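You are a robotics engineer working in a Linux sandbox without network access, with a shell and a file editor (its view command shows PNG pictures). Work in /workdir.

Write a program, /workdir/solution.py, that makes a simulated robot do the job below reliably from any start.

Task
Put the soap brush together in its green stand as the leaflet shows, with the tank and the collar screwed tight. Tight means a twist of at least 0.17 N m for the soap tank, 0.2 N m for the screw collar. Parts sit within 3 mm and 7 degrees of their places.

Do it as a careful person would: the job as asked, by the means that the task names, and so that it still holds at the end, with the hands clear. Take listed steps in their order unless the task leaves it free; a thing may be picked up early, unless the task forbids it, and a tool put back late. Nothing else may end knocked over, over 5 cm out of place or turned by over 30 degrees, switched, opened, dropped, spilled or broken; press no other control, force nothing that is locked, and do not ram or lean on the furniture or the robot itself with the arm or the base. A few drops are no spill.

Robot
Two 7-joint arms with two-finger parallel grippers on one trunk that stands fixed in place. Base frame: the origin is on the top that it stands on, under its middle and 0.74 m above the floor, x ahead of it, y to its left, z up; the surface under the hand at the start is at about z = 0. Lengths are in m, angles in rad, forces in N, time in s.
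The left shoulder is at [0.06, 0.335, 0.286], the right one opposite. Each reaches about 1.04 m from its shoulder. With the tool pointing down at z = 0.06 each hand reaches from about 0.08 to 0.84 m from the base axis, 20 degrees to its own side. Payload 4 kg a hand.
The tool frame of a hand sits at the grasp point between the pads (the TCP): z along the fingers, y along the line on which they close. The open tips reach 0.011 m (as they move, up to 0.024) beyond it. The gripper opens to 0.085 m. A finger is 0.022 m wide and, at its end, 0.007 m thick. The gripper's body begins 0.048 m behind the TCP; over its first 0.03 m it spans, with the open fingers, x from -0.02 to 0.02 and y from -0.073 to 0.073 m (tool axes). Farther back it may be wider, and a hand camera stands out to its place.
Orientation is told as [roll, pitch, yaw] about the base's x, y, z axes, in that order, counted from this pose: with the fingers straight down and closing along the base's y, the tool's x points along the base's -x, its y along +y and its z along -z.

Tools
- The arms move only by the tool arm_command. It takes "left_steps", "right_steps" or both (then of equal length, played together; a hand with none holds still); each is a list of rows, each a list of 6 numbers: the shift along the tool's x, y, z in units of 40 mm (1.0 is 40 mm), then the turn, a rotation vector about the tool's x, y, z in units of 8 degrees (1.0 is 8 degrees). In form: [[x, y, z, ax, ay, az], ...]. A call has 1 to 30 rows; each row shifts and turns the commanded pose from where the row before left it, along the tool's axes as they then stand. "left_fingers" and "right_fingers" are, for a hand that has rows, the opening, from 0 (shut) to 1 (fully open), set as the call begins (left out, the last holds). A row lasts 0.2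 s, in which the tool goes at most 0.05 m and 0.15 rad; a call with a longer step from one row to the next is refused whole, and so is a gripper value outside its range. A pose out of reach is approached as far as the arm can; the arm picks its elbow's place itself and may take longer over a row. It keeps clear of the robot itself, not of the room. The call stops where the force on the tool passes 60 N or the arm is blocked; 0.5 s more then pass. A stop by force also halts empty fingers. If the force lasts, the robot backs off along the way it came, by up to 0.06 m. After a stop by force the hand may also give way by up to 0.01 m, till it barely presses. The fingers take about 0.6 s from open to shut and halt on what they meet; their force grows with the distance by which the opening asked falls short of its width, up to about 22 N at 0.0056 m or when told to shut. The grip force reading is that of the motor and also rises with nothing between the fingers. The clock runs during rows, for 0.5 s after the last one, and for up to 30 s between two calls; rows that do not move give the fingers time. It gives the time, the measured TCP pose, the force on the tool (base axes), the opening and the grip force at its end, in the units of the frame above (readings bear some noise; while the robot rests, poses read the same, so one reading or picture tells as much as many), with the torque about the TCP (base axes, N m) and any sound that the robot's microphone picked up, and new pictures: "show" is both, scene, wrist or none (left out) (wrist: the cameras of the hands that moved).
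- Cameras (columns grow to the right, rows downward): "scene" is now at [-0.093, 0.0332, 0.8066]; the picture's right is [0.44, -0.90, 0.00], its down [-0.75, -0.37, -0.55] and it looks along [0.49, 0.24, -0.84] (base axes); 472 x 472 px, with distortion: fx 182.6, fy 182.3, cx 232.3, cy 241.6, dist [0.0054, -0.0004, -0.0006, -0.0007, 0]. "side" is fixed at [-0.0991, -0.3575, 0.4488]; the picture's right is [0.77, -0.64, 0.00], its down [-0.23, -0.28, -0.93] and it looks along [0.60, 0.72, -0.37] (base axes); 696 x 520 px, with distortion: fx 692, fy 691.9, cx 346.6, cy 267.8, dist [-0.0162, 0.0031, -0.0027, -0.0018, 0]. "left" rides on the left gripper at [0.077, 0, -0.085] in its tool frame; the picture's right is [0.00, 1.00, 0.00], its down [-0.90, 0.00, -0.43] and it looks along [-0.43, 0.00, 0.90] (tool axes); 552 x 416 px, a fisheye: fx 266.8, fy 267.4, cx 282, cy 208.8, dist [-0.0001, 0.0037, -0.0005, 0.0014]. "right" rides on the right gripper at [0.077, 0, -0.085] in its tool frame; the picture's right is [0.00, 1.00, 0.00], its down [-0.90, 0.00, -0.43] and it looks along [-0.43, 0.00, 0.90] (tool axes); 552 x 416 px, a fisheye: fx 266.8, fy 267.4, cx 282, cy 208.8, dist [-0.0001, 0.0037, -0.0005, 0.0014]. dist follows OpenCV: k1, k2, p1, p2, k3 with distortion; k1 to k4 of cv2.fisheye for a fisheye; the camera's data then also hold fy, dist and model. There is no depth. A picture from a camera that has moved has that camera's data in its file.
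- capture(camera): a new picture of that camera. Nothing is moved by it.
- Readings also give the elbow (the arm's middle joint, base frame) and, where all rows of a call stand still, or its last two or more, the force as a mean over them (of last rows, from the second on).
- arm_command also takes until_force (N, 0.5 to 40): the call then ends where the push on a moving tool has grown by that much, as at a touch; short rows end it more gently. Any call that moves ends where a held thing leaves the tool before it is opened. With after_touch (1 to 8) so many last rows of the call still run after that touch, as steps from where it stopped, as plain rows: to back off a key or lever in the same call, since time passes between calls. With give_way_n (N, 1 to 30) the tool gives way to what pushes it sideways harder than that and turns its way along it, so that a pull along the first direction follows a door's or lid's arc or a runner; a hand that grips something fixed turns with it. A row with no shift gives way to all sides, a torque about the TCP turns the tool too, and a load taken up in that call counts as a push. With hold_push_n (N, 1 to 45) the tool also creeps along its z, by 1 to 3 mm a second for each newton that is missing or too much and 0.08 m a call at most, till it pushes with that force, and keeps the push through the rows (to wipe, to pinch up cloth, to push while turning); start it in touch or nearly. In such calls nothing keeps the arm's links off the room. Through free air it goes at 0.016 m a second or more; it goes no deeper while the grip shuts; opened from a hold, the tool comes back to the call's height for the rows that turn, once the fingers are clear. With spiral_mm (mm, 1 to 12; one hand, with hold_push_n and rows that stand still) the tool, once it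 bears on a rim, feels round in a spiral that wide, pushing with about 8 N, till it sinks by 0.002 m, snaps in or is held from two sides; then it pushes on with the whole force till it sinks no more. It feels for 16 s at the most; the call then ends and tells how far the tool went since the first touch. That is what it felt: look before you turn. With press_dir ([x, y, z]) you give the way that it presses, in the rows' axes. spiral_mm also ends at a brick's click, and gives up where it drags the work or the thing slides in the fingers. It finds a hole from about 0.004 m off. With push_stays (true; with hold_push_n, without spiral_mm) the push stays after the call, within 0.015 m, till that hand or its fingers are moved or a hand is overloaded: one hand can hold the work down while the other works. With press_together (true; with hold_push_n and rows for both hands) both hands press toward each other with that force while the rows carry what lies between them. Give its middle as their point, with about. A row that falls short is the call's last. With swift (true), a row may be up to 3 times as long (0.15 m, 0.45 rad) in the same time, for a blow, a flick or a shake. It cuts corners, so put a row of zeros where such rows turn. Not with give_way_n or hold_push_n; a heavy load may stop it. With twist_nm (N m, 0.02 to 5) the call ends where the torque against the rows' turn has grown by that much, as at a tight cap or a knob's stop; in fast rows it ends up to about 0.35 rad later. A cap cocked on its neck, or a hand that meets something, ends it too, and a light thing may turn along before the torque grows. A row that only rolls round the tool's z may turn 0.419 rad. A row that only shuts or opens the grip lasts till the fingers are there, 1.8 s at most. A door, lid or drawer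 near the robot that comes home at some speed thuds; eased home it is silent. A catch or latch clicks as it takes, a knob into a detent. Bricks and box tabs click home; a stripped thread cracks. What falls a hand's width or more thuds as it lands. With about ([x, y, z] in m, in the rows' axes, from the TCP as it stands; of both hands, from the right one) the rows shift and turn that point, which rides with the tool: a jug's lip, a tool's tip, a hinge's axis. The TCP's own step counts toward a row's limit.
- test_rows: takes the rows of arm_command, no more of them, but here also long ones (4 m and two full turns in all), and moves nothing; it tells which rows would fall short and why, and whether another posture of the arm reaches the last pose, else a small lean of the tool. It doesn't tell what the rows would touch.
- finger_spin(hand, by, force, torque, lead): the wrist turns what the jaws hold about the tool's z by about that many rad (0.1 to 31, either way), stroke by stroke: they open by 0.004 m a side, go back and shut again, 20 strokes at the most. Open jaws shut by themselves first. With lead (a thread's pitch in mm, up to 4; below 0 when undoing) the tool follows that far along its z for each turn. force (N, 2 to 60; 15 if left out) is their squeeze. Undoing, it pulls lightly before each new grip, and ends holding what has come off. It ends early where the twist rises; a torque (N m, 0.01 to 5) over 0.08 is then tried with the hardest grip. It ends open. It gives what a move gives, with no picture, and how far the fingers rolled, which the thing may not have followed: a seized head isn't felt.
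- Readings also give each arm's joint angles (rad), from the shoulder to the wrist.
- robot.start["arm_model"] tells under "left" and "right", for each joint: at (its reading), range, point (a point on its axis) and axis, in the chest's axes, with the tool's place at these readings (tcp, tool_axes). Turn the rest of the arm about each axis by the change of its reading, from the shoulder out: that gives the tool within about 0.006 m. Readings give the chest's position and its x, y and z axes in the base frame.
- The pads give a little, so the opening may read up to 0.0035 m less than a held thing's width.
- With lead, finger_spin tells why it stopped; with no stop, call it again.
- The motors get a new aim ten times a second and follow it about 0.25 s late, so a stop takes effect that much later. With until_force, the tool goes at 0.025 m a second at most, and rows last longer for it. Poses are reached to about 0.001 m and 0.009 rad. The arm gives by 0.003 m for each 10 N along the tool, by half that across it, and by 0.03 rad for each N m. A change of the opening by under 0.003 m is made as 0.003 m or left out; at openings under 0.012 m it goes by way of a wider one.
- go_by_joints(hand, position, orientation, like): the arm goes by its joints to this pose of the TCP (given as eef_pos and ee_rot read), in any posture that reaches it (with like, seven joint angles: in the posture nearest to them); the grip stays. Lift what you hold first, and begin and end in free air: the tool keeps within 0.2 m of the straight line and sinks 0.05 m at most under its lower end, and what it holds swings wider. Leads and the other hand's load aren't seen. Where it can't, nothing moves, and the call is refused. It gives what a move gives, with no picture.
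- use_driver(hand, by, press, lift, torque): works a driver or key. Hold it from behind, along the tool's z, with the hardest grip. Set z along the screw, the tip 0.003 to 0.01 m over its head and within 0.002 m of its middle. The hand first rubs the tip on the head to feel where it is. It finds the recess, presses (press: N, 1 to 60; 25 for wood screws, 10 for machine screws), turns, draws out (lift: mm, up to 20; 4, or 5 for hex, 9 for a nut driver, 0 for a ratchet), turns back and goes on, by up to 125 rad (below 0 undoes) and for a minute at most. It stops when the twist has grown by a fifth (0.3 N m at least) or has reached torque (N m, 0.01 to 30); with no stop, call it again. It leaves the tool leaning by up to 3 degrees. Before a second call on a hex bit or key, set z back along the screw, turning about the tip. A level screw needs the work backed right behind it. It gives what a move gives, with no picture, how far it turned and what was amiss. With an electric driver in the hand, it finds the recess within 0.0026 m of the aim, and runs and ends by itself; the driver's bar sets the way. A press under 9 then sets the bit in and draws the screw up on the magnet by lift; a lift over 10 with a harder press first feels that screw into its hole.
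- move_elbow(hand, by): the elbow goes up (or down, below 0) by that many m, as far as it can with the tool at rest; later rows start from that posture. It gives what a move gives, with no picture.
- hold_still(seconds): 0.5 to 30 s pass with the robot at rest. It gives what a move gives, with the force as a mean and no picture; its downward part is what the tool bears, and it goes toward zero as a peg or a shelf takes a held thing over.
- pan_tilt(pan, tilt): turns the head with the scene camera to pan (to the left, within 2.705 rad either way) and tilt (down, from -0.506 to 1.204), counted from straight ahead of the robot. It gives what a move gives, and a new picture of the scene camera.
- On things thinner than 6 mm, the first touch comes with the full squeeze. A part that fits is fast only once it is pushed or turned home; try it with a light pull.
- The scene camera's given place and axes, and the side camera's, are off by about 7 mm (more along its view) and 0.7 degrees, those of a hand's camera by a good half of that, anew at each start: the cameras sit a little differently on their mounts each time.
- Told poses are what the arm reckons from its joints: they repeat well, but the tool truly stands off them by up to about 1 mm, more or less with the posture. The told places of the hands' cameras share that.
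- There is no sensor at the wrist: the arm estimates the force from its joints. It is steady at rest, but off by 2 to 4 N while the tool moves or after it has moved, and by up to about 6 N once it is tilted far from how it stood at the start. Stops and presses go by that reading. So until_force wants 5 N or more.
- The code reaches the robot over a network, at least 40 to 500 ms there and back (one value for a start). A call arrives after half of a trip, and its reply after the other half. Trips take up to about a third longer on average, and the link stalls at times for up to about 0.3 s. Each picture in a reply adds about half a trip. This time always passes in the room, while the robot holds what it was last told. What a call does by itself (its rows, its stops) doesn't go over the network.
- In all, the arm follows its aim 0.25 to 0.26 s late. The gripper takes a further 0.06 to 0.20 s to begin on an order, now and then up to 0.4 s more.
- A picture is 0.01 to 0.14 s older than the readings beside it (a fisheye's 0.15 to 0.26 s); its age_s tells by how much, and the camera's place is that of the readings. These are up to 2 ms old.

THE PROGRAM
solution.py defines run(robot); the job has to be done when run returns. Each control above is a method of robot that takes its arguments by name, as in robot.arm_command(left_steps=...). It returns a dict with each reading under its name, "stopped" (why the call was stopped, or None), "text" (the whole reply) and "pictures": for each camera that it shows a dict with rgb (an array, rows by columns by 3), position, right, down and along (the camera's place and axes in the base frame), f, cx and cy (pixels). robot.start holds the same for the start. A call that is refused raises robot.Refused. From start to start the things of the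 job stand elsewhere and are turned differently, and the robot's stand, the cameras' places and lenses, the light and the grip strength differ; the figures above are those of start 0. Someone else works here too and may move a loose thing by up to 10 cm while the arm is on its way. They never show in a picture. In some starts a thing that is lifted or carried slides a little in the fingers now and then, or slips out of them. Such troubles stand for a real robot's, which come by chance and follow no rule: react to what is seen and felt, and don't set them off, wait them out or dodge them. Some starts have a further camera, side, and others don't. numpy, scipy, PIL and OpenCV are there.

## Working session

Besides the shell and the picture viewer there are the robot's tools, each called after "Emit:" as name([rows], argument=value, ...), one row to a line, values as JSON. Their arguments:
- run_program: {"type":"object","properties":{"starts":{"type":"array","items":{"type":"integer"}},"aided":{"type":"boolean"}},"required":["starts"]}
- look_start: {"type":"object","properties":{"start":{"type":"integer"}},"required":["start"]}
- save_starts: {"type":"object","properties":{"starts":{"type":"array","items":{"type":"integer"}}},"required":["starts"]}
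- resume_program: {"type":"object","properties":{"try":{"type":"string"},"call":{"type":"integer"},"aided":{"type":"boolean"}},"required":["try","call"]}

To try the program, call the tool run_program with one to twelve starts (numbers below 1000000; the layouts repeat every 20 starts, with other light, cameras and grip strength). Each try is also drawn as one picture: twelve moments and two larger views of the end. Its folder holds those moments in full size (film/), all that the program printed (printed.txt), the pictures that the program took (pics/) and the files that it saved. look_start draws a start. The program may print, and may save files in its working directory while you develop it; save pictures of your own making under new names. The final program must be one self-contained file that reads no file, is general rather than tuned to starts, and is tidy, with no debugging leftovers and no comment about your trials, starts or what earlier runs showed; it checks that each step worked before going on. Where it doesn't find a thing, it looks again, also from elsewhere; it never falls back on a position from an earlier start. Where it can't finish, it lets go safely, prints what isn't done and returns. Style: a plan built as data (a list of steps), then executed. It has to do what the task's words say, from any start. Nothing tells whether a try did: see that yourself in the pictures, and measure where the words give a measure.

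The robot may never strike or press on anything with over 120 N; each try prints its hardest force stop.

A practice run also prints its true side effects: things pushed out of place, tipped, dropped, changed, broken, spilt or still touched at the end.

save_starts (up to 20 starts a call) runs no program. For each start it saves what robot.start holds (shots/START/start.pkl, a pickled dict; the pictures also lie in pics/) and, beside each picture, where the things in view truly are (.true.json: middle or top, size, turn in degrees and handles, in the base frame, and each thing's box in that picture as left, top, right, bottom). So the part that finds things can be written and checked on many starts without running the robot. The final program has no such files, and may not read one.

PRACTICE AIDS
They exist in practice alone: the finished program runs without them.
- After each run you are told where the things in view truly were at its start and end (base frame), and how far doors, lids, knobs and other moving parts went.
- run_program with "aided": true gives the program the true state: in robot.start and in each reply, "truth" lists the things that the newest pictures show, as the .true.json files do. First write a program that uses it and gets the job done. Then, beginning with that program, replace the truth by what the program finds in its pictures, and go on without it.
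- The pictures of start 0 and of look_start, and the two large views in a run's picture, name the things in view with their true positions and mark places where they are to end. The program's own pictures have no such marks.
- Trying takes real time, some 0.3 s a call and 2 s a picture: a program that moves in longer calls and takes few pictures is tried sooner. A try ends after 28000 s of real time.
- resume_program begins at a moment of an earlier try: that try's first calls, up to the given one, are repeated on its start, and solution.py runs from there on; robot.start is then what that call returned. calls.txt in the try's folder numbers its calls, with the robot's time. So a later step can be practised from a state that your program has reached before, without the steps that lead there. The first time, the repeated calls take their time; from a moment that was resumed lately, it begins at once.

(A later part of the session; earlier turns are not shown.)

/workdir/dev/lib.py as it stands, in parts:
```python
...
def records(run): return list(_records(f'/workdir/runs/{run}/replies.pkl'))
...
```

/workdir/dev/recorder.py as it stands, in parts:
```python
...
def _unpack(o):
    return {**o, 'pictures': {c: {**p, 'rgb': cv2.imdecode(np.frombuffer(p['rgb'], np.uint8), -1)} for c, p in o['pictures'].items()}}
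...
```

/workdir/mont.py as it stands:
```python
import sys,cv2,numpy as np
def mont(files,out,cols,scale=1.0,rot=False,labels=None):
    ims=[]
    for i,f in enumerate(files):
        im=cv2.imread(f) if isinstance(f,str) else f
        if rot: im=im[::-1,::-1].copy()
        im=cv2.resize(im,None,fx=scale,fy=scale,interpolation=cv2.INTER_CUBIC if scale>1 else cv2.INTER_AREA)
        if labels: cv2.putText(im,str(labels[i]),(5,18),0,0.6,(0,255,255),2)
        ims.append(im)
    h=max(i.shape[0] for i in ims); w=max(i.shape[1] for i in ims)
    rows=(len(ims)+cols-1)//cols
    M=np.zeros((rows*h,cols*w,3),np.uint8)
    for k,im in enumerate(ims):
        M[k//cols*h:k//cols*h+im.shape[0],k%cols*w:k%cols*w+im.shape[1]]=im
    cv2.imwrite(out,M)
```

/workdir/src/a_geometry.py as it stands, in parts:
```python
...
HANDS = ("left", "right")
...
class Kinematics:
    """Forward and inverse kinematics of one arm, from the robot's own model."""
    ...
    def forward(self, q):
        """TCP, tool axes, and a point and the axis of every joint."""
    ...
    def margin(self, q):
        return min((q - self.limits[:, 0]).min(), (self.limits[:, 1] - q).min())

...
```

```bash
cd /workdir && cat dev/recorder.py dev/wrap.py && sed -n 1,80p dev/lib.py && cat dev/mock.py
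```

```text
# ---- development only: records calls and pictures, and replays them on a resume
import pickle, time as _time, os as _os
TRUE = dict(zip(["brush stand","bristle head","soap valve","pump spring","pump piston","soap tank","pump button","screw collar"], PARTS))
def _pack(o):
    return {**o, 'pictures': {c: {**p, 'rgb': cv2.imencode('.png', p['rgb'])[1].tobytes()} for c, p in (o.get('pictures') or {}).items()}}
def _unpack(o):
    return {**o, 'pictures': {c: {**p, 'rgb': cv2.imdecode(np.frombuffer(p['rgb'], np.uint8), -1)} for c, p in o['pictures'].items()}}
def _records(path):
    with open(path, 'rb') as f:
        while True:
            try: yield pickle.load(f)
            except EOFError: return
class Recorder:
    def __init__(s, robot, replay=None):
        s.r = robot; s.start = robot.start; s.Refused = robot.Refused; s.n = 0; s.t0 = _time.time()
        s.log = open('log.txt', 'w', buffering=1); s.out = open('replies.pkl', 'wb'); s.truth = {}; s.tag = ''; s.seen = {}; s.old = []
        if replay or s.start.get('time_s') != 0:
            run, call = replay or open('/workdir/dev/resume.txt').read().split()
            s.old = [x for x in _records('/workdir/runs/%s/replies.pkl' % run) if x['n'] <= int(call)]
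            s.start = _unpack(s.old.pop(0)['reply'])
        s.last = s.start; s.note_truth(s.start)
        pickle.dump(dict(n=0, name='start', reply=_pack(s.start)), s.out)
    def note(s, *a): s.log.write(" ".join(map(str, a)) + "\n")
    def note_truth(s, o):
        for x in o.get('truth') or []:
            if x['name'] in TRUE: s.truth[x['name']] = x
    def changes(s):
        out = []
        for n, x in s.truth.items():
            now = (*[round(v * 1000) for v in x['centre']], round(x['yaw']), x['tilt'])
            if s.seen.get(n) != now: out.append('%s%s' % (n.split()[1], str(now).replace(' ', ''))); s.seen[n] = now
        return ' '.join(out)
    def __getattr__(s, name):
        def call(**k):
            s.n += 1
            try:
                if s.old:
                    x = s.old.pop(0); assert x['name'] == name, ('replay differs', s.n, name, x['name'])
                    if x['reply'] is None: raise s.Refused('replayed')
                    o = _unpack(x['reply'])
                else: o = getattr(s.r, name)(**k)
            except s.Refused as e:
                pickle.dump(dict(n=s.n, name=name, args=k, reply=None), s.out); s.note(s.n, name, 'REFUSED', e); raise
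            s.note_truth(o)
            if 'time_s' in o: s.last = o
            pickle.dump(dict(n=s.n, name=name, args=k, tag=s.tag, reply=_pack(o), truth=dict(s.truth), readings={a: b for a, b in s.last.items() if a.startswith(HANDS)}), s.out); s.out.flush()
            if name == 'capture': s.note(s.n, 'PIC', k['camera'], s.tag, 'wall %.0f' % (_time.time() - s.t0), s.changes())
            elif 'time_s' in o:
                h = k.get('hand') or ('left' if 'left_steps' in k else 'right')
                opts = ' '.join('%s=%.3g' % (a.split('_')[-1], b) for a, b in k.items() if isinstance(b, (int, float)))
                extra = [l for l in o['text'].split('\n') if l and not l.startswith(('stopped', 'left_', 'right_', 'chest', 'head', 'time', 'left joints', 'right joints'))]
                s.note(s.n, 't%.0f' % o['time_s'], name[:3], h[0], len(k.get(h + '_steps', ())), opts, *np.round(np.array(o[h + '_eef_pos']) * 1000, 1), 'r', *o[h + '_ee_rot'], 'F', *o[h + '_wrist_force'], 'Tz', o[h + '_torque'][2], 'w', o[h + '_width'], o[h + '_finger_force'], 'q3', o[h + '_joint angles'][2], ('STOP ' + o['stopped'][8:].split('; the commanded')[0].replace('the force on the tool changed by as much as was asked', 'force')) if o['stopped'] else '', extra or '', s.changes())
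            return o
        return call

_run = run
def run(robot):
    import builtins, traceback
    R = Recorder(robot); g = globals()
    def say(*a): builtins.print(R.n, *a); R.note('PRINT', *a)
    g['print'] = say
    def tagged(name):
        f = getattr(Job, name)
        def call(job, *a):
            R.tag = name + ' ' + ' '.join(x.name for x in a if isinstance(x, Part)); R.note('==', R.tag); R.job = job
            return f(job, *a)
        setattr(Job, name, call)
    for name in ('find', 'review_stack', 'pick', 'insert', 'release', 'put_back', 'screw', 'tighten', 'let_go', 'right'):
        if hasattr(Job, name): tagged(name)
    def noted(owner, name, show):
        f = owner[name] if isinstance(owner, dict) else getattr(owner, name)
        def call(*a):
            out = f(*a); R.note('  #', name, show(out, *a)); return out
        owner.__setitem__(name, call) if isinstance(owner, dict) else setattr(owner, name, call)
    def err(t):
        x = [x for n, x in R.truth.items() if TRUE[n] is t.part]
        return np.round((t.middle - x[0]['centre']) * 1000, 1) if x else np.round(t.middle * 1000)
    noted(g, 'misfit', lambda o, *a: round(o, 3))
    noted(g, 'choose_grasp', lambda o, *a: (o.arm.hand, round(float(o.merit), 3), o.tilt, round(float(o.pick_heading), 2), round(float(o.place_heading), 2)))
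    noted(g, 'choose_hold', lambda o, *a: (o.holder.hand, round(float(o.merit), 3), round(float(o.heading), 2), o.holder_posture.round(2).tolist()))
    noted(Job, 'fit_stacked', lambda o, *a: '%s %s %.2f %.2f' % (o[0].part.name, err(o[0]), o[1], o[2]))
    noted(Job, 'sight', lambda o, job, *a: ' '.join('%s%s' % (p.name.split()[-1], err(t)) for p, t in job.things.items()))
    noted(Job, 'check_loose', lambda o, job, view, target=None: target and err(job.things[target]))
    noted(Job, 'twist', lambda o, job, *a: '%.2f %s' % (o, [round(math.degrees(x)) for x in job.turned.values()]))
    if 'meddle' in g: meddle(R)
    try: _run(R)
    except Exception: say(traceback.format_exc()[-1500:])
    say('t=%.0f wall=%.0f' % (R.last['time_s'], _time.time() - R.t0))
import glob, pickle, sys, os
sys.path.insert(0, '/workdir')
from mont import mont
for f in sorted(glob.glob('/workdir/src/[a-z]_*.py')):
    exec(compile(open(f).read(), f, 'exec'))
TRUE = dict(zip(["brush stand","bristle head","soap valve","pump spring","pump piston","soap tank","pump button","screw collar"], PARTS))
def true_things(t):
    return {TRUE[x['name']]: standing(TRUE[x['name']], x['centre'], x['foot_top_z'][0]) for x in (t or []) if x['name'] in TRUE}
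def survey_views(s):
    S = pickle.load(open(f'/workdir/runs/020_start{s}/survey.pkl', 'rb'))
    V = []; T = {}; C = {}
    for x in S:
        T.update(true_things(x['truth']))
        if x['hand'] == 'scene': continue
        p, R = np.array(x['pos']), axes_from_angles(x['rot']); v = View(x['pic'], C.setdefault(x['hand'], Camera(x['pic'], p, R)), p, R, 0.0851)
        v.rgb = x['pic']['rgb']; v.hand = x['hand']; V.append(v)
    return V, T
SS = [0,1,2,4,5,7,8,10,12,14,15,17]
def height_picture(room, things):
    im = cv2.applyColorMap((room.heights / 0.28 * 255).astype(np.uint8), cv2.COLORMAP_TURBO)
    im = cv2.resize(im, None, fx=3, fy=3, interpolation=cv2.INTER_NEAREST)
    for t in things:
        cv2.circle(im, (int((t.foot[1] - room.Y[0]) / room.CELL * 3 + 1.5), int((t.foot[0] - room.X[0]) / room.CELL * 3 + 1.5)), int(t.part.radius / room.CELL * 3), (255, 255, 255), 1)
    return im[::-1, ::-1].copy()
exec(open('/workdir/dev/recorder.py').read())
def records(run): return list(_records(f'/workdir/runs/{run}/replies.pkl'))
def rec_view(x, C):
    h = x['args']['camera']; r = x['readings']; pic = _unpack(x['reply'])['pictures'][h]
    p, R = np.array(r[h + '_eef_pos']), axes_from_angles(r[h + '_ee_rot'])
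    v = View(pic, C.setdefault(h, Camera(pic, p, R)), p, R, r[h + '_width'])
    v.rgb = pic['rgb']; v.hand = h; v.tag = x['tag']; v.n = x['n']; v.truth = {TRUE[n]: t for n, t in x['truth'].items()}; v.width = r[h + '_width']
    return v
def true_thing(part, x):
    return Thing(part, np.array(x['centre']) - UP * part.height / 2, UP)
def crop(v, point, half, scale, draw=None):
    c = np.round(v.project(np.array(point))).astype(int)
    im = cv2.copyMakeBorder(v.rgb[..., ::-1].copy(), 400, 400, 400, 400, cv2.BORDER_CONSTANT)
    c = np.clip(c, -200, 700)
    im = im[c[1] + 400 - half:c[1] + 400 + half, c[0] + 400 - half:c[0] + 400 + half]
    im = cv2.resize(im, None, fx=scale, fy=scale, interpolation=cv2.INTER_CUBIC)
    for pts, col in draw or ():
        for p in (pts - c + half + 0.5) * scale - 0.5:
            cv2.circle(im, (int(round(p[0])), int(round(p[1]))), 1, col, -1)
    return im
def best_offset(sk, reach, step=1.0):
    g=np.arange(-reach,reach+1e-6,step); G=np.dstack(np.meshgrid(g,g)).reshape(-1,2)
    o=G[np.argmax(sk.strength(sk.pixels+G[:,None]))]
    for st in (0.4,0.12):
        g=np.arange(-3,4)*st; G=o+np.dstack(np.meshgrid(g,g)).reshape(-1,2)
        o=G[np.argmax(sk.strength(sk.pixels+G[:,None]))]
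    return o, sk.agreement((sk.pixels+o)[None])[0]
import time
def run_survey(run):
    C={}; R=[x for x in records(run) if x['name']=='capture']; V=[rec_view(x, C) for x in R[:10]]
    return V,{p:true_thing(p,t) for p,t in V[-1].truth.items()}
LAY={s:f'026_start{s}' for s in (1,2,3,7)}; LAY.update({s%20:f'027_start{s}' for s in (6,9,11,13,16,18,19,32)})
def all_surveys():
    for s in range(20):
        yield (s,*(run_survey(LAY[s]) if s in LAY else survey_views(s)))
def do_survey(V):
    ground=table_grid((0.05,0.7),(-0.35,0.65),SCAN_STEP)
    calibrate(V,[])
    F=search(V,[p for p in PARTS if p.radius>0.012],[],ground,0.01)
    calibrate(V,list(F.values()))
    F.update(search(V,[p for p in PARTS if p not in F],list(F.values()),ground,0.004))
    return F
exec(open('/workdir/dev/lib.py').read())
class Mock:
    class Refused(Exception): pass
    def __init__(s, layout):
        s.start = pickle.load(open(f'/workdir/shots/{layout}/start.pkl','rb'))
        s.K = {h: Kinematics(s.start, h) for h in HANDS}; s.q = {h: np.array(s.start[h+'_joint angles']) for h in HANDS}
        s.w = {h: 0.085 for h in HANDS}; s.cmd = {h: s.K[h].forward(s.q[h])[:2] for h in HANDS}; s.t = 0; s.grab = 0; s.calls = 0; s.pics = 0
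    def reply(s):
        o = {'stopped': None, 'time_s': s.t}; s.t += 0.3; s.calls += 1
        for h in HANDS:
            p, R = s.K[h].forward(s.q[h])[:2]
            o.update({h+'_eef_pos': p, h+'_ee_rot': angles_from_axes(R), h+'_joint angles': s.q[h], h+'_width': s.w[h], h+'_torque': np.zeros(3), h+'_wrist_force': np.zeros(3)})
        return o
    def go_by_joints(s, hand, position, orientation, like):
        d = np.abs(np.array(like) - s.q[hand]); s.t += 1.4 + 2.2 * d.max()
        s.q[hand] = np.array(like); s.cmd[hand] = s.K[hand].forward(s.q[hand])[:2]; return s.reply()
    def arm_command(s, **k):
        h = 'left' if 'left_steps' in k else 'right'; p, R = s.cmd[h]
        if h + '_fingers' in k:
            w = k[h + '_fingers'] * 0.085; s.t += 0.6
            s.w[h] = (HEAD if R[2, 2] > -0.5 and s.grab.thread else s.grab).width * MM if w < 0.019 else w
        for r in np.array(k[h + '_steps']):
            assert np.linalg.norm(r[:3]) * 0.04 <= 0.05 and np.linalg.norm(r[3:]) * ROW_TURN <= 0.15, r
            p = p + R @ r[:3] * 0.04; R = R @ Rotation.from_rotvec(r[3:] * ROW_TURN).as_matrix()
            s.t += max(0.2, np.linalg.norm(r[:3]) * 0.04 / 0.025 if 'until_force' in k else 0)
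            q = s.K[h].refine(p, R, s.q[h])
            if q is not None and s.K[h].margin(q) > 0: s.q[h] = q
        s.t += 0.5; s.cmd[h] = p, R; return s.reply()
    def hold_still(s, seconds): s.t += seconds; return s.reply()
def mock_run(layout, rooms, edit=None, verbose=True):
    global choose_grasp, choose_hold
    M = Mock(layout); heights, field, feet = rooms[layout]; notes = []
    def look(arm): M.pics += 1; M.t += 0.5
    def find(job, _):
        job.survey(0.0); job.rig.room = Room.__new__(Room); job.rig.room.field = field.astype(np.float32)
        job.things.update({p: standing(p, f) for p, f in zip(PARTS, feet) if p not in job.stack[1:]})
        if edit: edit(job)
    Arm.look = look; Job.find = find; Job.locate_stack = lambda *a: None; Job.check_loose = lambda *a: None; Job.check_load = lambda *a: None
    Job.shows_seated = lambda *a: True; Job.feels = lambda job, *a: job.turned[M.grab] > 12.4
    g0, h0, r0 = choose_grasp, choose_hold, Arm.route
    def g(rig, thing, *a): M.grab = thing.part; x = g0(rig, thing, *a); notes.append('%s%s%.0f' % (x.arm.hand[0], '' if not x.tilt else '(%.2f)' % x.tilt, x.merit * 1000)); return x
    def h(rig, part, *a): x = h0(rig, part, *a); notes.append('HOLD-%s%.0f/q3=%.1f,q5=%.1f' % (x.holder.hand[0], x.merit * 1000, x.holder_posture[2], x.holder_posture[4])); return x
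    def r(arm, goal):
        st = r0(arm, goal)
        if len(st) > 4: notes.append('via%d' % (len(st) - 4))
        return st
    choose_grasp, choose_hold, Arm.route = g, h, r
    t0 = time.time()
    try: run(M)
    finally: choose_grasp, choose_hold, Arm.route = g0, h0, r0
    print(layout, 't=%.0f' % M.t, 'calls', M.calls, 'pics', M.pics, 'cpu %.0f' % (time.time() - t0), *notes)
if __name__ == '__main__':
    rooms = pickle.load(open(sys.argv[1], 'rb'))
    for l in map(int, sys.argv[2:]): mock_run(l, rooms)
```

```bash
cd /workdir && cat > dev/p19.py <<'E'
exec(open('/workdir/dev/lib.py').read())
np.set_printoptions(precision=2, suppress=True, linewidth=200)
def refusals(run):
    R = records(run); last=None
    start=_unpack(R[0]['reply'])
    for x in R[1:]:
        if x['reply'] is None:
            h=x['args']['hand']; q0=np.array(last['readings'][h+'_joint angles']); q1=np.array(x['args']['like'])
            K=Kinematics(start,h)
            P=np.array([K.forward(q)[0] for q in np.linspace(q0,q1,11)])
            line=np.linspace(P[0],P[-1],11)
            print(x['n'],h,'from',q0,'to',q1,'p0',P[0],'p1',P[-1],'dev %.3f'%np.linalg.norm(P-line,axis=1).max(),'sink %.3f'%(min(P[0,2],P[-1,2])-P[:,2].min()), 'ori', np.array(x['args']['orientation']), 'margin %.2f'%K.margin(q1))
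        else: last=x
refusals('029_start22'); refusals('026_start1')
start=_unpack(records('029_start22')[0]['reply']); print(Kinematics(start,'left').limits.T)
E
python dev/p19.py; grep -n "REFUSED\|choose_hold" runs/029_start22/log.txt | head -20
```

```text
127 right from [0.73 0.61 0.02 1.16 0.01 1.38 0.12] to [ 1.32  0.91  0.    0.88 -0.    1.36  0.63] p0 [0.47 0.03 0.26] p1 [0.22 0.29 0.17] dev 0.033 sink 0.000 ori [-0.  -0.  -1.2] margin 0.68
158 right from [0.72 0.59 0.   1.09 0.01 1.47 0.35] to [ 1.32  0.88  0.    0.77 -0.    1.49  0.98] p0 [0.47 0.03 0.29] p1 [0.22 0.29 0.22] dev 0.033 sink 0.000 ori [-0.   -0.   -0.85] margin 0.55
186 right from [0.73 0.6  0.01 1.18 0.01 1.36 0.12] to [ 1.31  0.9   0.    0.88 -0.    1.36  0.63] p0 [0.47 0.03 0.26] p1 [0.22 0.29 0.17] dev 0.033 sink 0.000 ori [-0.  -0.  -1.2] margin 0.68
215 right from [0.73 0.59 0.02 1.09 0.01 1.46 0.35] to [ 1.32  0.88  0.    0.77 -0.    1.49  0.98] p0 [0.47 0.03 0.29] p1 [0.22 0.29 0.22] dev 0.033 sink 0.000 ori [-0.   -0.   -0.85] margin 0.55
244 right from [0.73 0.6  0.02 1.18 0.01 1.36 0.12] to [ 1.32  0.9   0.    0.88 -0.    1.36  0.63] p0 [0.47 0.03 0.26] p1 [0.22 0.29 0.17] dev 0.033 sink 0.000 ori [-0.  -0.  -1.2] margin 0.68
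272 right from [ 0.26  0.24  0.08  1.27 -0.07  1.2   0.17] to [0.92 0.74 0.12 0.96 0.06 0.97 1.21] p0 [ 0.59 -0.21  0.43] p1 [0.57 0.2  0.28] dev 0.049 sink 0.000 ori [ 0.49  0.04 -1.06] margin 0.93
300 right from [0.77 0.6  0.04 1.18 0.03 1.36 1.61] to [ 1.32  0.91  0.    0.88 -0.    1.36  2.9 ] p0 [0.47 0.03 0.26] p1 [0.22 0.29 0.17] dev 0.032 sink 0.000 ori [-0.    0.    1.07] margin 0.16
237 left from [ 0.31  0.42 -0.77  2.01 -2.   -0.47  2.06] to [ 0.47  0.4  -0.52  1.98 -1.32 -0.03  1.37] p0 [ 0.41 -0.05  0.21] p1 [ 0.4  -0.15  0.25] dev 0.022 sink 0.000 ori [0.21 0.8  2.33] margin 0.55
[[-3.05 -2.2  -3.05  0.03 -3.05 -2.04 -3.05]
 [ 3.05  2.2   3.05  2.53  3.05  2.04  3.05]]
165:  # choose_hold ('left', 0.033, 1.4, [0.85, 0.94, -0.6, 2.13, -2.53, -1.58, -0.32])
186:127 go_by_joints REFUSED it found no way there; nothing moved
203:  # choose_hold ('left', 0.03, 1.75, [0.81, 0.88, -0.3, 1.99, -2.7, -1.55, -0.09])
223:158 go_by_joints REFUSED it found no way there; nothing moved
240:  # choose_hold ('left', 0.023, 1.4, [0.85, 0.94, -0.6, 2.13, -2.53, -1.58, -0.32])
257:186 go_by_joints REFUSED it found no way there; nothing moved
272:  # choose_hold ('left', 0.02, 1.75, [0.81, 0.88, -0.3, 1.99, -2.7, -1.55, -0.09])
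292:215 go_by_joints REFUSED it found no way there; nothing moved
308:  # choose_hold ('left', 0.013, 1.4, [0.85, 0.94, -0.6, 2.13, -2.53, -1.58, -0.32])
327:244 go_by_joints REFUSED it found no way there; nothing moved
341:  # choose_hold ('left', 0.012, 2.09, [0.58, 0.91, -0.3, 1.87, -2.79, -1.62, -0.11])
361:272 go_by_joints REFUSED it found no way there; nothing moved
376:  # choose_hold ('left', 0.01, 3.67, [0.14, 0.96, 0.6, 1.89, 2.72, -1.71, 0.32])
395:300 go_by_joints REFUSED it found no way there; nothing moved
```

```bash
cd /workdir && sed -n 25,75p runs/029_start21/log.txt | cut -c1-260
```

```text
24 t53 go_ l 0  465.4 530.0 346.6 r -0.004 -0.004 -2.436 F -0.8 0.5 -1.8 Tz 0.06 w 0.0852 0.0 q3 0.017   
25 t55 go_ l 0  550.4 360.4 349.5 r 0.002 -0.004 3.136 F 0.2 1.1 -0.7 Tz 0.08 w 0.0852 0.0 q3 0.003   
26 PIC left find  wall 59 
27 t58 go_ l 0  549.7 100.0 349.7 r 0.0 -0.002 3.141 F 1.3 0.6 -1.2 Tz 0.12 w 0.0852 0.0 q3 -0.003   
28 PIC left find  wall 62 
29 t62 go_ l 0  446.5 125.0 338.5 r -0.002 0.002 2.356 F -0.3 -0.5 -1.3 Tz 0.15 w 0.0852 0.0 q3 -0.01   
30 t65 go_ l 0  330.0 170.5 299.7 r -0.003 0.0 1.575 F 0.5 -1.9 -0.3 Tz 0.34 w 0.0852 0.1 q3 -0.072   
31 PIC left find  wall 71 
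  # sight stand[-0.  -0.3  0. ] head[-0.1  0.4  0. ] tank[-0.4 -0.5  0. ] button[ 0.2 -0.6  0.2] collar[-0.1  0.2  0. ] valve[ 0.3  0.3 -0.7] spring[-0.7 -0.9  0. ] piston[ 0.5 -0.2 -0.2]
  # choose_grasp ('left', 0.017, 0.0, 4.97, 4.45)
== pick bristle head
32 t71 arm l 2 fingers=0.934 330.2 170.4 299.7 r -0.003 0.0 1.576 F 0.4 -1.9 -0.5 Tz 0.33 w 0.0792 0.0 q3 -0.072   
33 t74 go_ l 0  362.9 286.7 118.0 r 0.004 0.0 1.829 F -0.4 -1.9 0.3 Tz 0.31 w 0.0792 0.0 q3 0.005   
34 PIC left pick bristle head wall 86 
  # check_loose [-0.8  0.6  0. ]
35 t76 arm l 3 fingers=0.934 361.8 286.6 70.2 r 0.004 -0.002 1.829 F -0.3 -1.3 -0.7 Tz 0.29 w 0.0792 0.2 q3 0.0   head(419,264,19,147,0)
36 PIC left pick bristle head wall 88 head(421,263,19,147,0)
PRINT Setback: the bristle head is not where it stood.
== let_go 
37 t77 arm l 2 fingers=1 362.0 286.7 70.7 r 0.002 0.0 1.834 F -0.6 -1.3 -1.0 Tz 0.24 w 0.0852 0.1 q3 0.002   
38 t82 arm l 3 force=20 361.9 286.6 170.2 r 0.002 0.0 1.834 F -0.7 -1.0 -3.1 Tz 0.18 w 0.0852 0.0 q3 -0.01   
39 t85 go_ l 0  408.6 460.4 248.8 r 0.0 -0.002 -3.089 F -0.4 -1.6 -0.1 Tz 0.06 w 0.0852 0.1 q3 0.024   
40 t89 go_ l 0  329.8 640.2 339.7 r 0.002 0.0 -1.738 F -0.4 -2.7 -0.8 Tz 0.16 w 0.0852 0.0 q3 0.017   
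== find 
41 t91 go_ l 0  363.0 488.8 335.3 r 0.0 0.0 -1.493 F -1.6 -0.4 -1.5 Tz 0.22 w 0.0852 0.1 q3 -0.079   
42 t94 go_ l 0  330.1 359.5 320.0 r 0.005 0.002 -1.241 F -0.5 0.1 -0.8 Tz 0.16 w 0.0852 0.0 q3 -0.024   
43 PIC left find  wall 106 
44 t97 go_ l 0  363.2 489.7 335.4 r 0.005 -0.002 -1.483 F -1.8 -2.4 -0.7 Tz 0.24 w 0.0852 0.1 q3 0.035   
45 t100 go_ l 0  329.6 639.9 339.8 r 0.0 -0.005 -1.74 F -0.1 -1.4 -1.0 Tz 0.05 w 0.0852 0.0 q3 0.037   
46 PIC left find  wall 113 
47 t105 go_ r 0  410.6 -220.4 325.3 r 0.028 -0.009 -2.391 F -0.4 -1.5 0.2 Tz -0.17 w 0.0852 0.1 q3 0.093   
48 t109 go_ r 0  250.0 50.0 300.4 r -0.002 0.0 -0.241 F -1.6 -1.3 2.7 Tz -0.27 w 0.0852 0.0 q3 -0.047   
49 PIC right find  wall 124 
50 t114 go_ r 0  329.8 100.0 300.0 r 0.0 0.0 -1.571 F -1.5 0.1 0.9 Tz -0.05 w 0.0852 0.0 q3 0.0   
51 PIC right find  wall 129 
52 t118 go_ r 0  549.9 -120.5 350.3 r -0.002 -0.002 3.14 F -2.2 1.4 0.9 Tz -0.08 w 0.0852 0.0 q3 0.017   
53 PIC right find  wall 134 
54 t123 go_ r 0  320.0 -49.5 299.9 r -0.003 0.0 2.246 F 0.2 -0.3 2.5 Tz -0.07 w 0.0852 0.0 q3 0.031   
55 PIC right find  wall 139 
56 t126 go_ r 0  402.0 -275.8 322.0 r -0.002 -0.004 1.992 F 1.5 -0.6 0.2 Tz -0.02 w 0.0852 0.0 q3 0.047   
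57 t129 go_ r 0  329.4 -479.8 340.3 r 0.003 -0.004 1.74 F 0.3 0.1 0.7 Tz -0.11 w 0.0852 0.1 q3 0.349   
58 PIC right find  wall 143 
59 t131 go_ l 0  465.6 529.8 346.3 r -0.002 -0.005 -2.44 F -1.2 -0.6 -0.5 Tz 0.16 w 0.0852 0.0 q3 0.035   
60 t134 go_ l 0  549.9 360.6 349.8 r 0.002 -0.002 -3.138 F -0.8 -1.2 -1.1 Tz 0.19 w 0.0852 0.0 q3 0.005   
61 PIC left find  wall 147 
62 t136 go_ l 0  549.5 100.1 350.4 r 0.0 -0.002 -3.138 F -0.5 1.2 -0.9 Tz 0.13 w 0.0852 0.0 q3 -0.007   
63 PIC left find  wall 150 
64 t140 go_ l 0  447.1 125.0 338.1 r -0.002 0.002 2.356 F -0.1 -1.2 -0.8 Tz 0.2 w 0.0852 0.0 q3 0.009   
65 t143 go_ l 0  330.1 170.0 299.9 r -0.003 0.002 1.571 F -0.1 -0.7 -0.2 Tz 0.23 w 0.0852 0.0 q3 -0.11   
66 PIC left find  wall 157 
  # fit_stacked stand [-0.2 -0.3  0. ] 0.67 0.92
```

```bash
cd /workdir && cat > dev/p19.py <<'E'
exec(open('/workdir/dev/lib.py').read())
np.set_printoptions(precision=2, suppress=True, linewidth=200)
def segs(K,q):
    tcp,ax,J,_=K.forward(q)
    return {'up':np.linspace(J[1],J[3],30),'fore':np.linspace(J[3],J[5],30),'wr':np.linspace(J[5],J[5]+(tcp-J[5])*0.55,15),'hand':np.linspace(J[5]+(tcp-J[5])*0.55,tcp,15)}
def table(Ka,qa,Kb,qb):
    A,B=segs(Ka,qa),segs(Kb,qb)
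    return {(a,b):np.linalg.norm(A[a][:,None]-B[b][None],axis=2).min() for a in A for b in B}
def study(run, only=None):
    R = records(run); last=None
    start=_unpack(R[0]['reply']); Ks={h:Kinematics(start,h) for h in HANDS}
    last={'readings':start}
    for x in R[1:]:
        if x['name']=='go_by_joints':
            h=x['args']['hand']; o=[k for k in HANDS if k!=h][0]; q0=np.array(last['readings'][h+'_joint angles']); q1=np.array(x['args']['like']); qo=np.array(last['readings'][o+'_joint angles'])
            T=[table(Ks[h],q,Ks[o],qo) for q in np.linspace(q0,q1,8)]
            M={k:min(t[k] for t in T) for k in T[0]}
            best=sorted(M,key=M.get)[:3]
            if x['reply'] is None or M[best[0]]<0.22: print(run,x['n'],h,'REFUSED' if x['reply'] is None else 'ok',*['%s-%s %.3f(end %.3f)'%(*k,M[k],T[-1][k]) for k in best])
        if x['reply'] is not None: last=x
for r in sorted(os.listdir('runs')):
    if os.path.exists(f'runs/{r}/replies.pkl'):
        try: study(r)
        except Exception as e: print(r,e)
E
python dev/p19.py | head -70; sed -n 160,200p runs/029_start22/log.txt | cut -c1-200
```

```text
026_start1 132 left ok fore-up 0.161(end 0.161) wr-up 0.161(end 0.161) wr-hand 0.314(end 0.333)
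026_start1 141 right ok up-fore 0.210(end 0.210) up-wr 0.218(end 0.218) up-up 0.273(end 0.273)
026_start1 142 right ok hand-hand 0.165(end 0.165) hand-wr 0.182(end 0.182) fore-up 0.202(end 0.202)
026_start1 143 right ok hand-hand 0.116(end 0.116) hand-wr 0.150(end 0.150) fore-up 0.182(end 0.182)
026_start1 215 right ok hand-hand 0.117(end 0.166) hand-wr 0.152(end 0.183) fore-up 0.186(end 0.205)
026_start1 216 right ok hand-hand 0.166(end 0.324) hand-wr 0.183(end 0.310) up-fore 0.204(end 0.212)
026_start1 217 right ok up-fore 0.212(end 0.213) up-wr 0.220(end 0.221) up-up 0.279(end 0.294)
026_start1 222 left ok fore-up 0.155(end 0.161) wr-up 0.155(end 0.161) fore-fore 0.291(end 0.291)
026_start1 223 left ok fore-up 0.161(end 0.388) wr-up 0.161(end 0.388) fore-fore 0.290(end 0.397)
026_start1 237 left REFUSED hand-hand 0.347(end 0.347) hand-up 0.392(end 0.392) wr-up 0.405(end 0.405)
026_start2 42 right ok fore-up 0.133(end 0.133) wr-up 0.133(end 0.133) hand-up 0.148(end 0.148)
026_start2 52 right ok fore-up 0.159(end 0.283) wr-up 0.159(end 0.283) hand-up 0.172(end 0.295)
026_start2 61 right ok fore-up 0.134(end 0.134) wr-up 0.134(end 0.134) hand-up 0.144(end 0.144)
026_start2 71 right ok fore-up 0.158(end 0.376) wr-up 0.158(end 0.393) hand-up 0.171(end 0.411)
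026_start2 80 right ok fore-up 0.119(end 0.119) wr-up 0.119(end 0.119) hand-up 0.135(end 0.135)
026_start2 90 right ok fore-up 0.158(end 0.304) wr-up 0.158(end 0.304) hand-up 0.170(end 0.308)
026_start2 101 right ok fore-up 0.119(end 0.119) wr-up 0.119(end 0.119) hand-up 0.134(end 0.134)
026_start2 111 right ok fore-up 0.158(end 0.401) wr-up 0.158(end 0.402) hand-up 0.170(end 0.409)
026_start2 121 right ok fore-up 0.119(end 0.119) wr-up 0.119(end 0.119) hand-up 0.129(end 0.129)
026_start2 130 right ok fore-up 0.157(end 0.518) wr-up 0.157(end 0.518) hand-up 0.166(end 0.518)
026_start3 147 left ok hand-hand 0.116(end 0.116) hand-wr 0.151(end 0.151) wr-hand 0.245(end 0.245)
026_start3 225 left ok hand-hand 0.116(end 0.249) hand-wr 0.150(end 0.308) wr-hand 0.246(end 0.362)
026_start3 295 left ok hand-hand 0.136(end 0.136) hand-wr 0.162(end 0.162) wr-hand 0.265(end 0.265)
026_start3 370 left ok hand-hand 0.131(end 0.259) hand-wr 0.157(end 0.314) wr-hand 0.260(end 0.373)
026_start7 148 right ok hand-hand 0.166(end 0.166) hand-wr 0.177(end 0.182) hand-fore 0.271(end 0.296)
026_start7 149 right ok hand-hand 0.116(end 0.116) hand-wr 0.150(end 0.150) wr-hand 0.245(end 0.245)
026_start7 222 right ok hand-hand 0.117(end 0.166) hand-wr 0.151(end 0.182) wr-hand 0.246(end 0.295)
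026_start7 223 right ok hand-hand 0.166(end 0.275) hand-wr 0.177(end 0.275) hand-fore 0.268(end 0.316)
026_start7 296 right ok hand-hand 0.167(end 0.167) hand-wr 0.178(end 0.183) wr-up 0.271(end 0.271)
026_start7 297 right ok hand-hand 0.138(end 0.138) hand-wr 0.163(end 0.163) wr-hand 0.267(end 0.267)
026_start7 369 right ok hand-hand 0.131(end 0.166) hand-wr 0.158(end 0.182) wr-hand 0.260(end 0.295)
026_start7 370 right ok hand-hand 0.166(end 0.275) hand-wr 0.176(end 0.275) wr-up 0.268(end 0.327)
029_start21 149 left ok fore-up 0.160(end 0.160) wr-up 0.160(end 0.160) hand-up 0.318(end 0.318)
029_start21 150 left ok fore-up 0.159(end 0.162) wr-up 0.159(end 0.162) hand-up 0.318(end 0.330)
029_start21 157 right ok up-fore 0.210(end 0.210) up-wr 0.219(end 0.219) up-up 0.269(end 0.269)
029_start21 158 right ok hand-hand 0.167(end 0.167) hand-wr 0.183(end 0.183) up-fore 0.202(end 0.202)
029_start21 159 right ok hand-hand 0.120(end 0.120) hand-wr 0.153(end 0.153) fore-up 0.191(end 0.191)
029_start21 197 right ok hand-hand 0.120(end 0.222) hand-wr 0.152(end 0.229) fore-up 0.188(end 0.233)
029_start21 198 right ok up-fore 0.206(end 0.209) up-wr 0.217(end 0.219) up-up 0.218(end 0.262)
029_start21 199 right ok up-fore 0.209(end 0.211) up-wr 0.219(end 0.221) up-up 0.263(end 0.286)
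029_start21 200 right ok up-fore 0.211(end 0.212) up-wr 0.221(end 0.221) up-up 0.286(end 0.290)
029_start21 205 left ok fore-up 0.161(end 0.161) wr-up 0.161(end 0.161) up-up 0.321(end 0.331)
029_start21 206 left ok fore-up 0.162(end 0.309) wr-up 0.162(end 0.309) hand-up 0.326(end 0.400)
029_start21 243 left ok fore-up 0.160(end 0.160) wr-up 0.160(end 0.160) hand-up 0.318(end 0.318)
029_start21 244 left ok fore-up 0.160(end 0.160) wr-up 0.160(end 0.160) hand-up 0.318(end 0.326)
029_start21 251 right ok up-fore 0.210(end 0.210) up-wr 0.219(end 0.219) up-up 0.272(end 0.272)
029_start21 252 right ok hand-hand 0.166(end 0.166) hand-wr 0.182(end 0.182) up-fore 0.202(end 0.202)
029_start21 253 right ok hand-hand 0.137(end 0.137) hand-wr 0.162(end 0.162) fore-up 0.195(end 0.195)
029_start21 303 right ok hand-hand 0.137(end 0.166) hand-wr 0.162(end 0.182) fore-up 0.186(end 0.199)
029_start21 304 right ok hand-hand 0.165(end 0.257) hand-wr 0.182(end 0.255) up-fore 0.196(end 0.209)
029_start21 305 right ok up-fore 0.209(end 0.211) up-wr 0.218(end 0.219) up-up 0.255(end 0.286)
029_start21 306 right ok up-fore 0.211(end 0.212) up-wr 0.219(end 0.220) up-up 0.286(end 0.291)
029_start21 311 left ok fore-up 0.161(end 0.450) wr-up 0.161(end 0.453) fore-hand 0.309(end 0.423)
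029_start22 38 right ok fore-up 0.173(end 0.173) wr-up 0.173(end 0.173) hand-up 0.184(end 0.184)
029_start22 46 right ok fore-up 0.159(end 0.283) wr-up 0.159(end 0.283) hand-up 0.171(end 0.295)
029_start22 53 right ok fore-up 0.172(end 0.172) wr-up 0.172(end 0.172) hand-up 0.180(end 0.180)
029_start22 61 right ok fore-up 0.157(end 0.376) wr-up 0.157(end 0.393) hand-up 0.170(end 0.412)
029_start22 69 right ok wr-up 0.162(end 0.162) fore-up 0.163(end 0.163) hand-up 0.167(end 0.167)
029_start22 79 right ok fore-up 0.157(end 0.303) wr-up 0.157(end 0.303) hand-up 0.169(end 0.307)
029_start22 87 right ok fore-up 0.172(end 0.172) wr-up 0.172(end 0.172) hand-up 0.177(end 0.177)
029_start22 95 right ok fore-up 0.157(end 0.401) wr-up 0.157(end 0.402) hand-up 0.169(end 0.409)
029_start22 102 right ok fore-up 0.180(end 0.180) wr-up 0.180(end 0.180) hand-up 0.184(end 0.184)
029_start22 109 right ok fore-up 0.154(end 0.517) wr-up 0.154(end 0.517) hand-up 0.164(end 0.517)
029_start22 126 right ok wr-up 0.159(end 0.159) wr-fore 0.159(end 0.159) hand-up 0.164(end 0.164)
029_start22 127 right REFUSED wr-up 0.092(end 0.092) hand-up 0.095(end 0.095) hand-hand 0.120(end 0.120)
029_start22 128 right ok wr-up 0.159(end 0.362) wr-fore 0.159(end 0.362) hand-up 0.164(end 0.362)
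029_start22 157 right ok wr-up 0.149(end 0.149) wr-fore 0.149(end 0.149) hand-fore 0.153(end 0.153)
029_start22 158 right REFUSED hand-up 0.082(end 0.082) wr-up 0.083(end 0.083) wr-fore 0.116(end 0.255)
029_start22 159 right ok wr-up 0.149(end 0.378) wr-fore 0.149(end 0.378) hand-fore 0.153(end 0.369)
029_start22 185 right ok wr-up 0.159(end 0.159) wr-fore 0.159(end 0.159) hand-up 0.164(end 0.164)
107 t180 arm r 4  220.0 286.8 210.2 r 0.002 0.0 -1.573 F -0.6 0.0 -0.6 Tz 0.05 w 0.0677 0.0 q3 -0.014   
108 PIC right release  wall 240 
  # fit_stacked soap tank [-0.1 -0.1  0. ] 0.77 0.81
  # fit_stacked soap tank [-0.1 -0.1  0. ] 0.77 0.81
== screw soap tank
  # choose_hold ('left', 0.033, 1.4, [0.85, 0.94, -0.6, 2.13, -2.53, -1.58, -0.32])
109 t184 go_ r 0  473.0 24.0 285.4 r 0.004 0.0 -2.557 F -1.8 0.6 0.6 Tz 0.11 w 0.0677 0.0 q3 -0.017   
110 t186 go_ r 0  489.2 -287.5 329.7 r -0.002 0.0 2.731 F 0.8 0.0 1.8 Tz -0.08 w 0.0677 0.0 q3 0.007   
111 t189 go_ r 0  329.8 -480.1 340.4 r -0.002 -0.005 1.743 F -0.3 1.0 1.3 Tz -0.01 w 0.0677 0.0 q3 0.094   
112 t192 go_ l 0  549.6 325.6 387.3 r 0.571 0.145 -2.291 F -0.4 0.3 -0.1 Tz 0.0 w 0.0851 0.0 q3 -0.302   
113 t195 go_ l 0  636.7 120.1 467.9 r 1.068 0.141 -2.217 F -0.8 0.6 -0.9 Tz -0.13 w 0.0851 0.1 q3 -0.314   
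114 t197 go_ l 0  617.7 10.5 481.2 r 1.226 -0.043 -1.997 F -1.9 0.0 -0.4 Tz 0.08 w 0.0851 0.0 q3 -0.339   
115 t200 go_ l 0  509.8 -11.2 391.6 r 1.005 -0.061 -1.723 F -1.1 -0.8 0.6 Tz 0.1 w 0.0851 0.1 q3 -0.485   
116 t202 go_ l 0  377.9 127.7 240.3 r 0.594 0.438 -1.455 F -0.1 -0.4 0.3 Tz -0.08 w 0.0851 0.0 q3 -0.525   
117 t205 go_ l 0  216.0 265.8 280.4 r -0.007 1.185 -1.752 F 1.1 0.0 -1.3 Tz 0.25 w 0.0851 0.0 q3 -0.599   
118 t207 go_ l 0  216.0 265.5 145.9 r 0.011 1.19 -1.74 F 1.8 0.2 -0.5 Tz 0.12 w 0.0851 0.1 q3 -0.595   
119 PIC left screw soap tank wall 270 
  # fit_stacked soap tank [-0.1 -1.   0. ] 0.72 0.71
  # check_loose None
120 t208 arm l 1  216.4 264.0 146.4 r 0.01 1.187 -1.74 F 1.6 0.0 -0.8 Tz 0.25 w 0.0851 0.0 q3 -0.595   
121 t213 arm l 3 force=8 215.8 264.5 42.0 r 0.01 1.189 -1.74 F 1.3 -1.4 -0.3 Tz 0.31 w 0.0851 0.0 q3 -0.48   
122 t215 arm l 1 force=8 219.7 284.2 42.6 r 0.009 1.187 -1.74 F 2.0 -1.3 -0.4 Tz 0.27 w 0.0851 0.2 q3 -0.48   
123 t217 arm l 2 fingers=0 219.6 283.8 42.7 r 0.009 1.187 -1.742 F 2.2 -1.4 -0.3 Tz 0.27 w 0.0536 26.9 q3 -0.482   stand(220,286,11,130,0) valve(220,288,47,-171,0)
124 t218 arm r 2 fingers=0.913 329.7 -480.0 340.3 r 0.0 -0.003 1.745 F -0.3 1.0 1.2 Tz -0.02 w 0.0777 0.0 q3 0.094   
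125 t221 go_ r 0  490.7 -285.0 317.5 r 0.019 0.009 2.861 F -0.3 -0.5 -0.8 Tz -0.03 w 0.0777 0.1 q3 0.061   
126 t223 go_ r 0  473.3 28.1 259.6 r 0.019 -0.009 -2.304 F 0.2 -2.3 -0.3 Tz 0.14 w 0.0777 0.1 q3 0.017   
127 go_by_joints REFUSED it found no way there; nothing moved
PRINT Setback: it found no way there; nothing moved.
== let_go 
128 t226 go_ r 0  491.3 -286.4 318.2 r 0.01 -0.002 2.859 F 1.4 -0.3 1.2 Tz -0.04 w 0.0777 0.1 q3 0.012   
129 t229 go_ r 0  329.2 -479.9 340.2 r 0.0 -0.002 1.74 F 0.6 0.5 -1.2 Tz 0.07 w 0.0777 0.1 q3 0.059   
130 t230 arm l 2 fingers=0.795 219.6 283.8 42.7 r 0.009 1.187 -1.742 F 2.1 -1.2 -0.4 Tz 0.25 w 0.0677 0.1 q3 -0.48   
131 t236 arm l 4 force=20 219.5 283.9 170.0 r 0.009 1.187 -1.742 F 2.1 -0.2 -1.0 Tz 0.27 w 0.0677 0.0 q3 -0.595   
132 t239 go_ l 0  219.4 283.6 280.5 r 0.007 1.185 -1.745 F 0.9 -0.5 -1.7 Tz 0.21 w 0.0677 0.2 q3 -0.578   
133 t242 go_ l 0  454.1 117.0 306.1 r 0.8 0.396 -1.506 F -0.9 -0.7 -0.5 Tz 0.25 w 0.0677 0.0 q3 -0.482   
134 t244 go_ l 0  566.6 14.7 596.0 r 1.45 0.222 -1.831 F -2.2 0.1 -0.1 Tz 0.11 w 0.0677 0.1 q3 -0.389   
135 t247 go_ l 0  612.4 73.1 678.9 r 1.529 0.325 -2.005 F -2.6 -1.9 -1.2 Tz 0.35 w 0.0677 0.1 q3 -0.162   
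136 t250 go_ l 0  598.1 200.7 660.5 r 1.236 0.487 -2.155 F -0.6 -2.0 -1.4 Tz 0.2 w 0.0677 0.1 q3 -0.122   
137 t253 go_ l 0  487.2 385.7 591.3 r 0.704 0.414 -2.154 F -0.1 -0.2 0.7 Tz -0.09 w 0.0677 0.0 q3 -0.091   
138 t255 go_ l 0  247.2 495.2 559.4 r 0.216 0.176 -1.761 F -0.5 -0.4 -2.0 Tz 0.06 w 0.0677 0.1 q3 -0.007   
139 t258 go_ l 0  330.0 639.8 419.4 r 0.0 -0.003 -1.744 F 1.5 0.0 -0.9 Tz 0.01 w 0.0677 0.1 q3 0.021   
```

```bash
cd /workdir && cat dev/p18.py | head -30; cat dev/p17.py | head -20
```

```text
exec(open('/workdir/dev/mock.py').read().split("if __name__")[0])
rooms=pickle.load(open('dev/rooms.pkl','rb'))
def setup(l,part=TANK):
    M=Mock(l); job=Job(M); heights,field,feet=rooms[l]; rig=job.rig
    rig.room=Room.__new__(Room); rig.room.field=field.astype(np.float32)
    job.things.update({p:standing(p,f) for p,f in zip(PARTS,feet)})
    for p in PARTS[1:PARTS.index(part)+1]: job.done.add(('fit',p))
    job.restack(feet[0]); return M,job,rig
def rolled(K,pose,q,rolls):
    out={0:q}
    for sg in (1,-1):
        p=q
        for r in rolls:
            for t in (0.5,1):
                if p is not None: p=p.copy(); p[2]+=sg*0.15; p=K.refine(*pose,p)
            if p is None: break
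            out[sg*r]=p
    return out
if __name__=='__main__':
  for l in map(int,sys.argv[1:]):
    M,job,rig=setup(l); xy=job.things[STAND].foot; top=top_of(rig,job.stack); res=[]
    for holder,heading in product(rig.arms,np.arange(36)*math.pi/18):
        turner=rig.other(holder); tp=turner_pose(TANK,xy,heading,STROKE/2); hp=holder_poses(xy,top,heading)[-1][:2]
        Ts=[(r,q) for q0 in turner.kinematics.postures(*tp)[:1] for r,q in rolled(turner.kinematics,tp,q0,(0.3,0.6)).items() if turner.kinematics.margin(q)>0.1 and abs(q[6])<2.45]
        Hs=[(r,q) for q0 in holder.kinematics.postures(*hp) for r,q in rolled(holder.kinematics,hp,q0,(0.3,0.6,0.9,1.2)).items() if holder.kinematics.margin(q)>0.1]
        Ts=[(r,q,B,rig.clearance(B,job.stack)) for r,q in Ts for B in [turner.spheres(q,0.066)]]
        for r,q in Hs:
            A=holder.spheres(q,0.085); a=rig.clearance(A,job.stack)
            for r2,q2,B,b in Ts:
                c=min(gap_between(A[:10],B),gap_between(A,B[:10]))
exec(open('/workdir/dev/lib.py').read())
ims=[];out={}
for s,V,T in all_surveys():
    calibrate(V,[]); room=Room(V,T.values())
    if s in LAY: ims.append(height_picture(room,T.values())[30:370,20:500])
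    out[s]=(room.heights,room.field.astype(np.float16),[at(T[p].foot,0) for p in PARTS])
mont(ims,'/workdir/m.png',4,labels=sorted(LAY)); pickle.dump(out,open('/workdir/dev/rooms.pkl','wb'))
```

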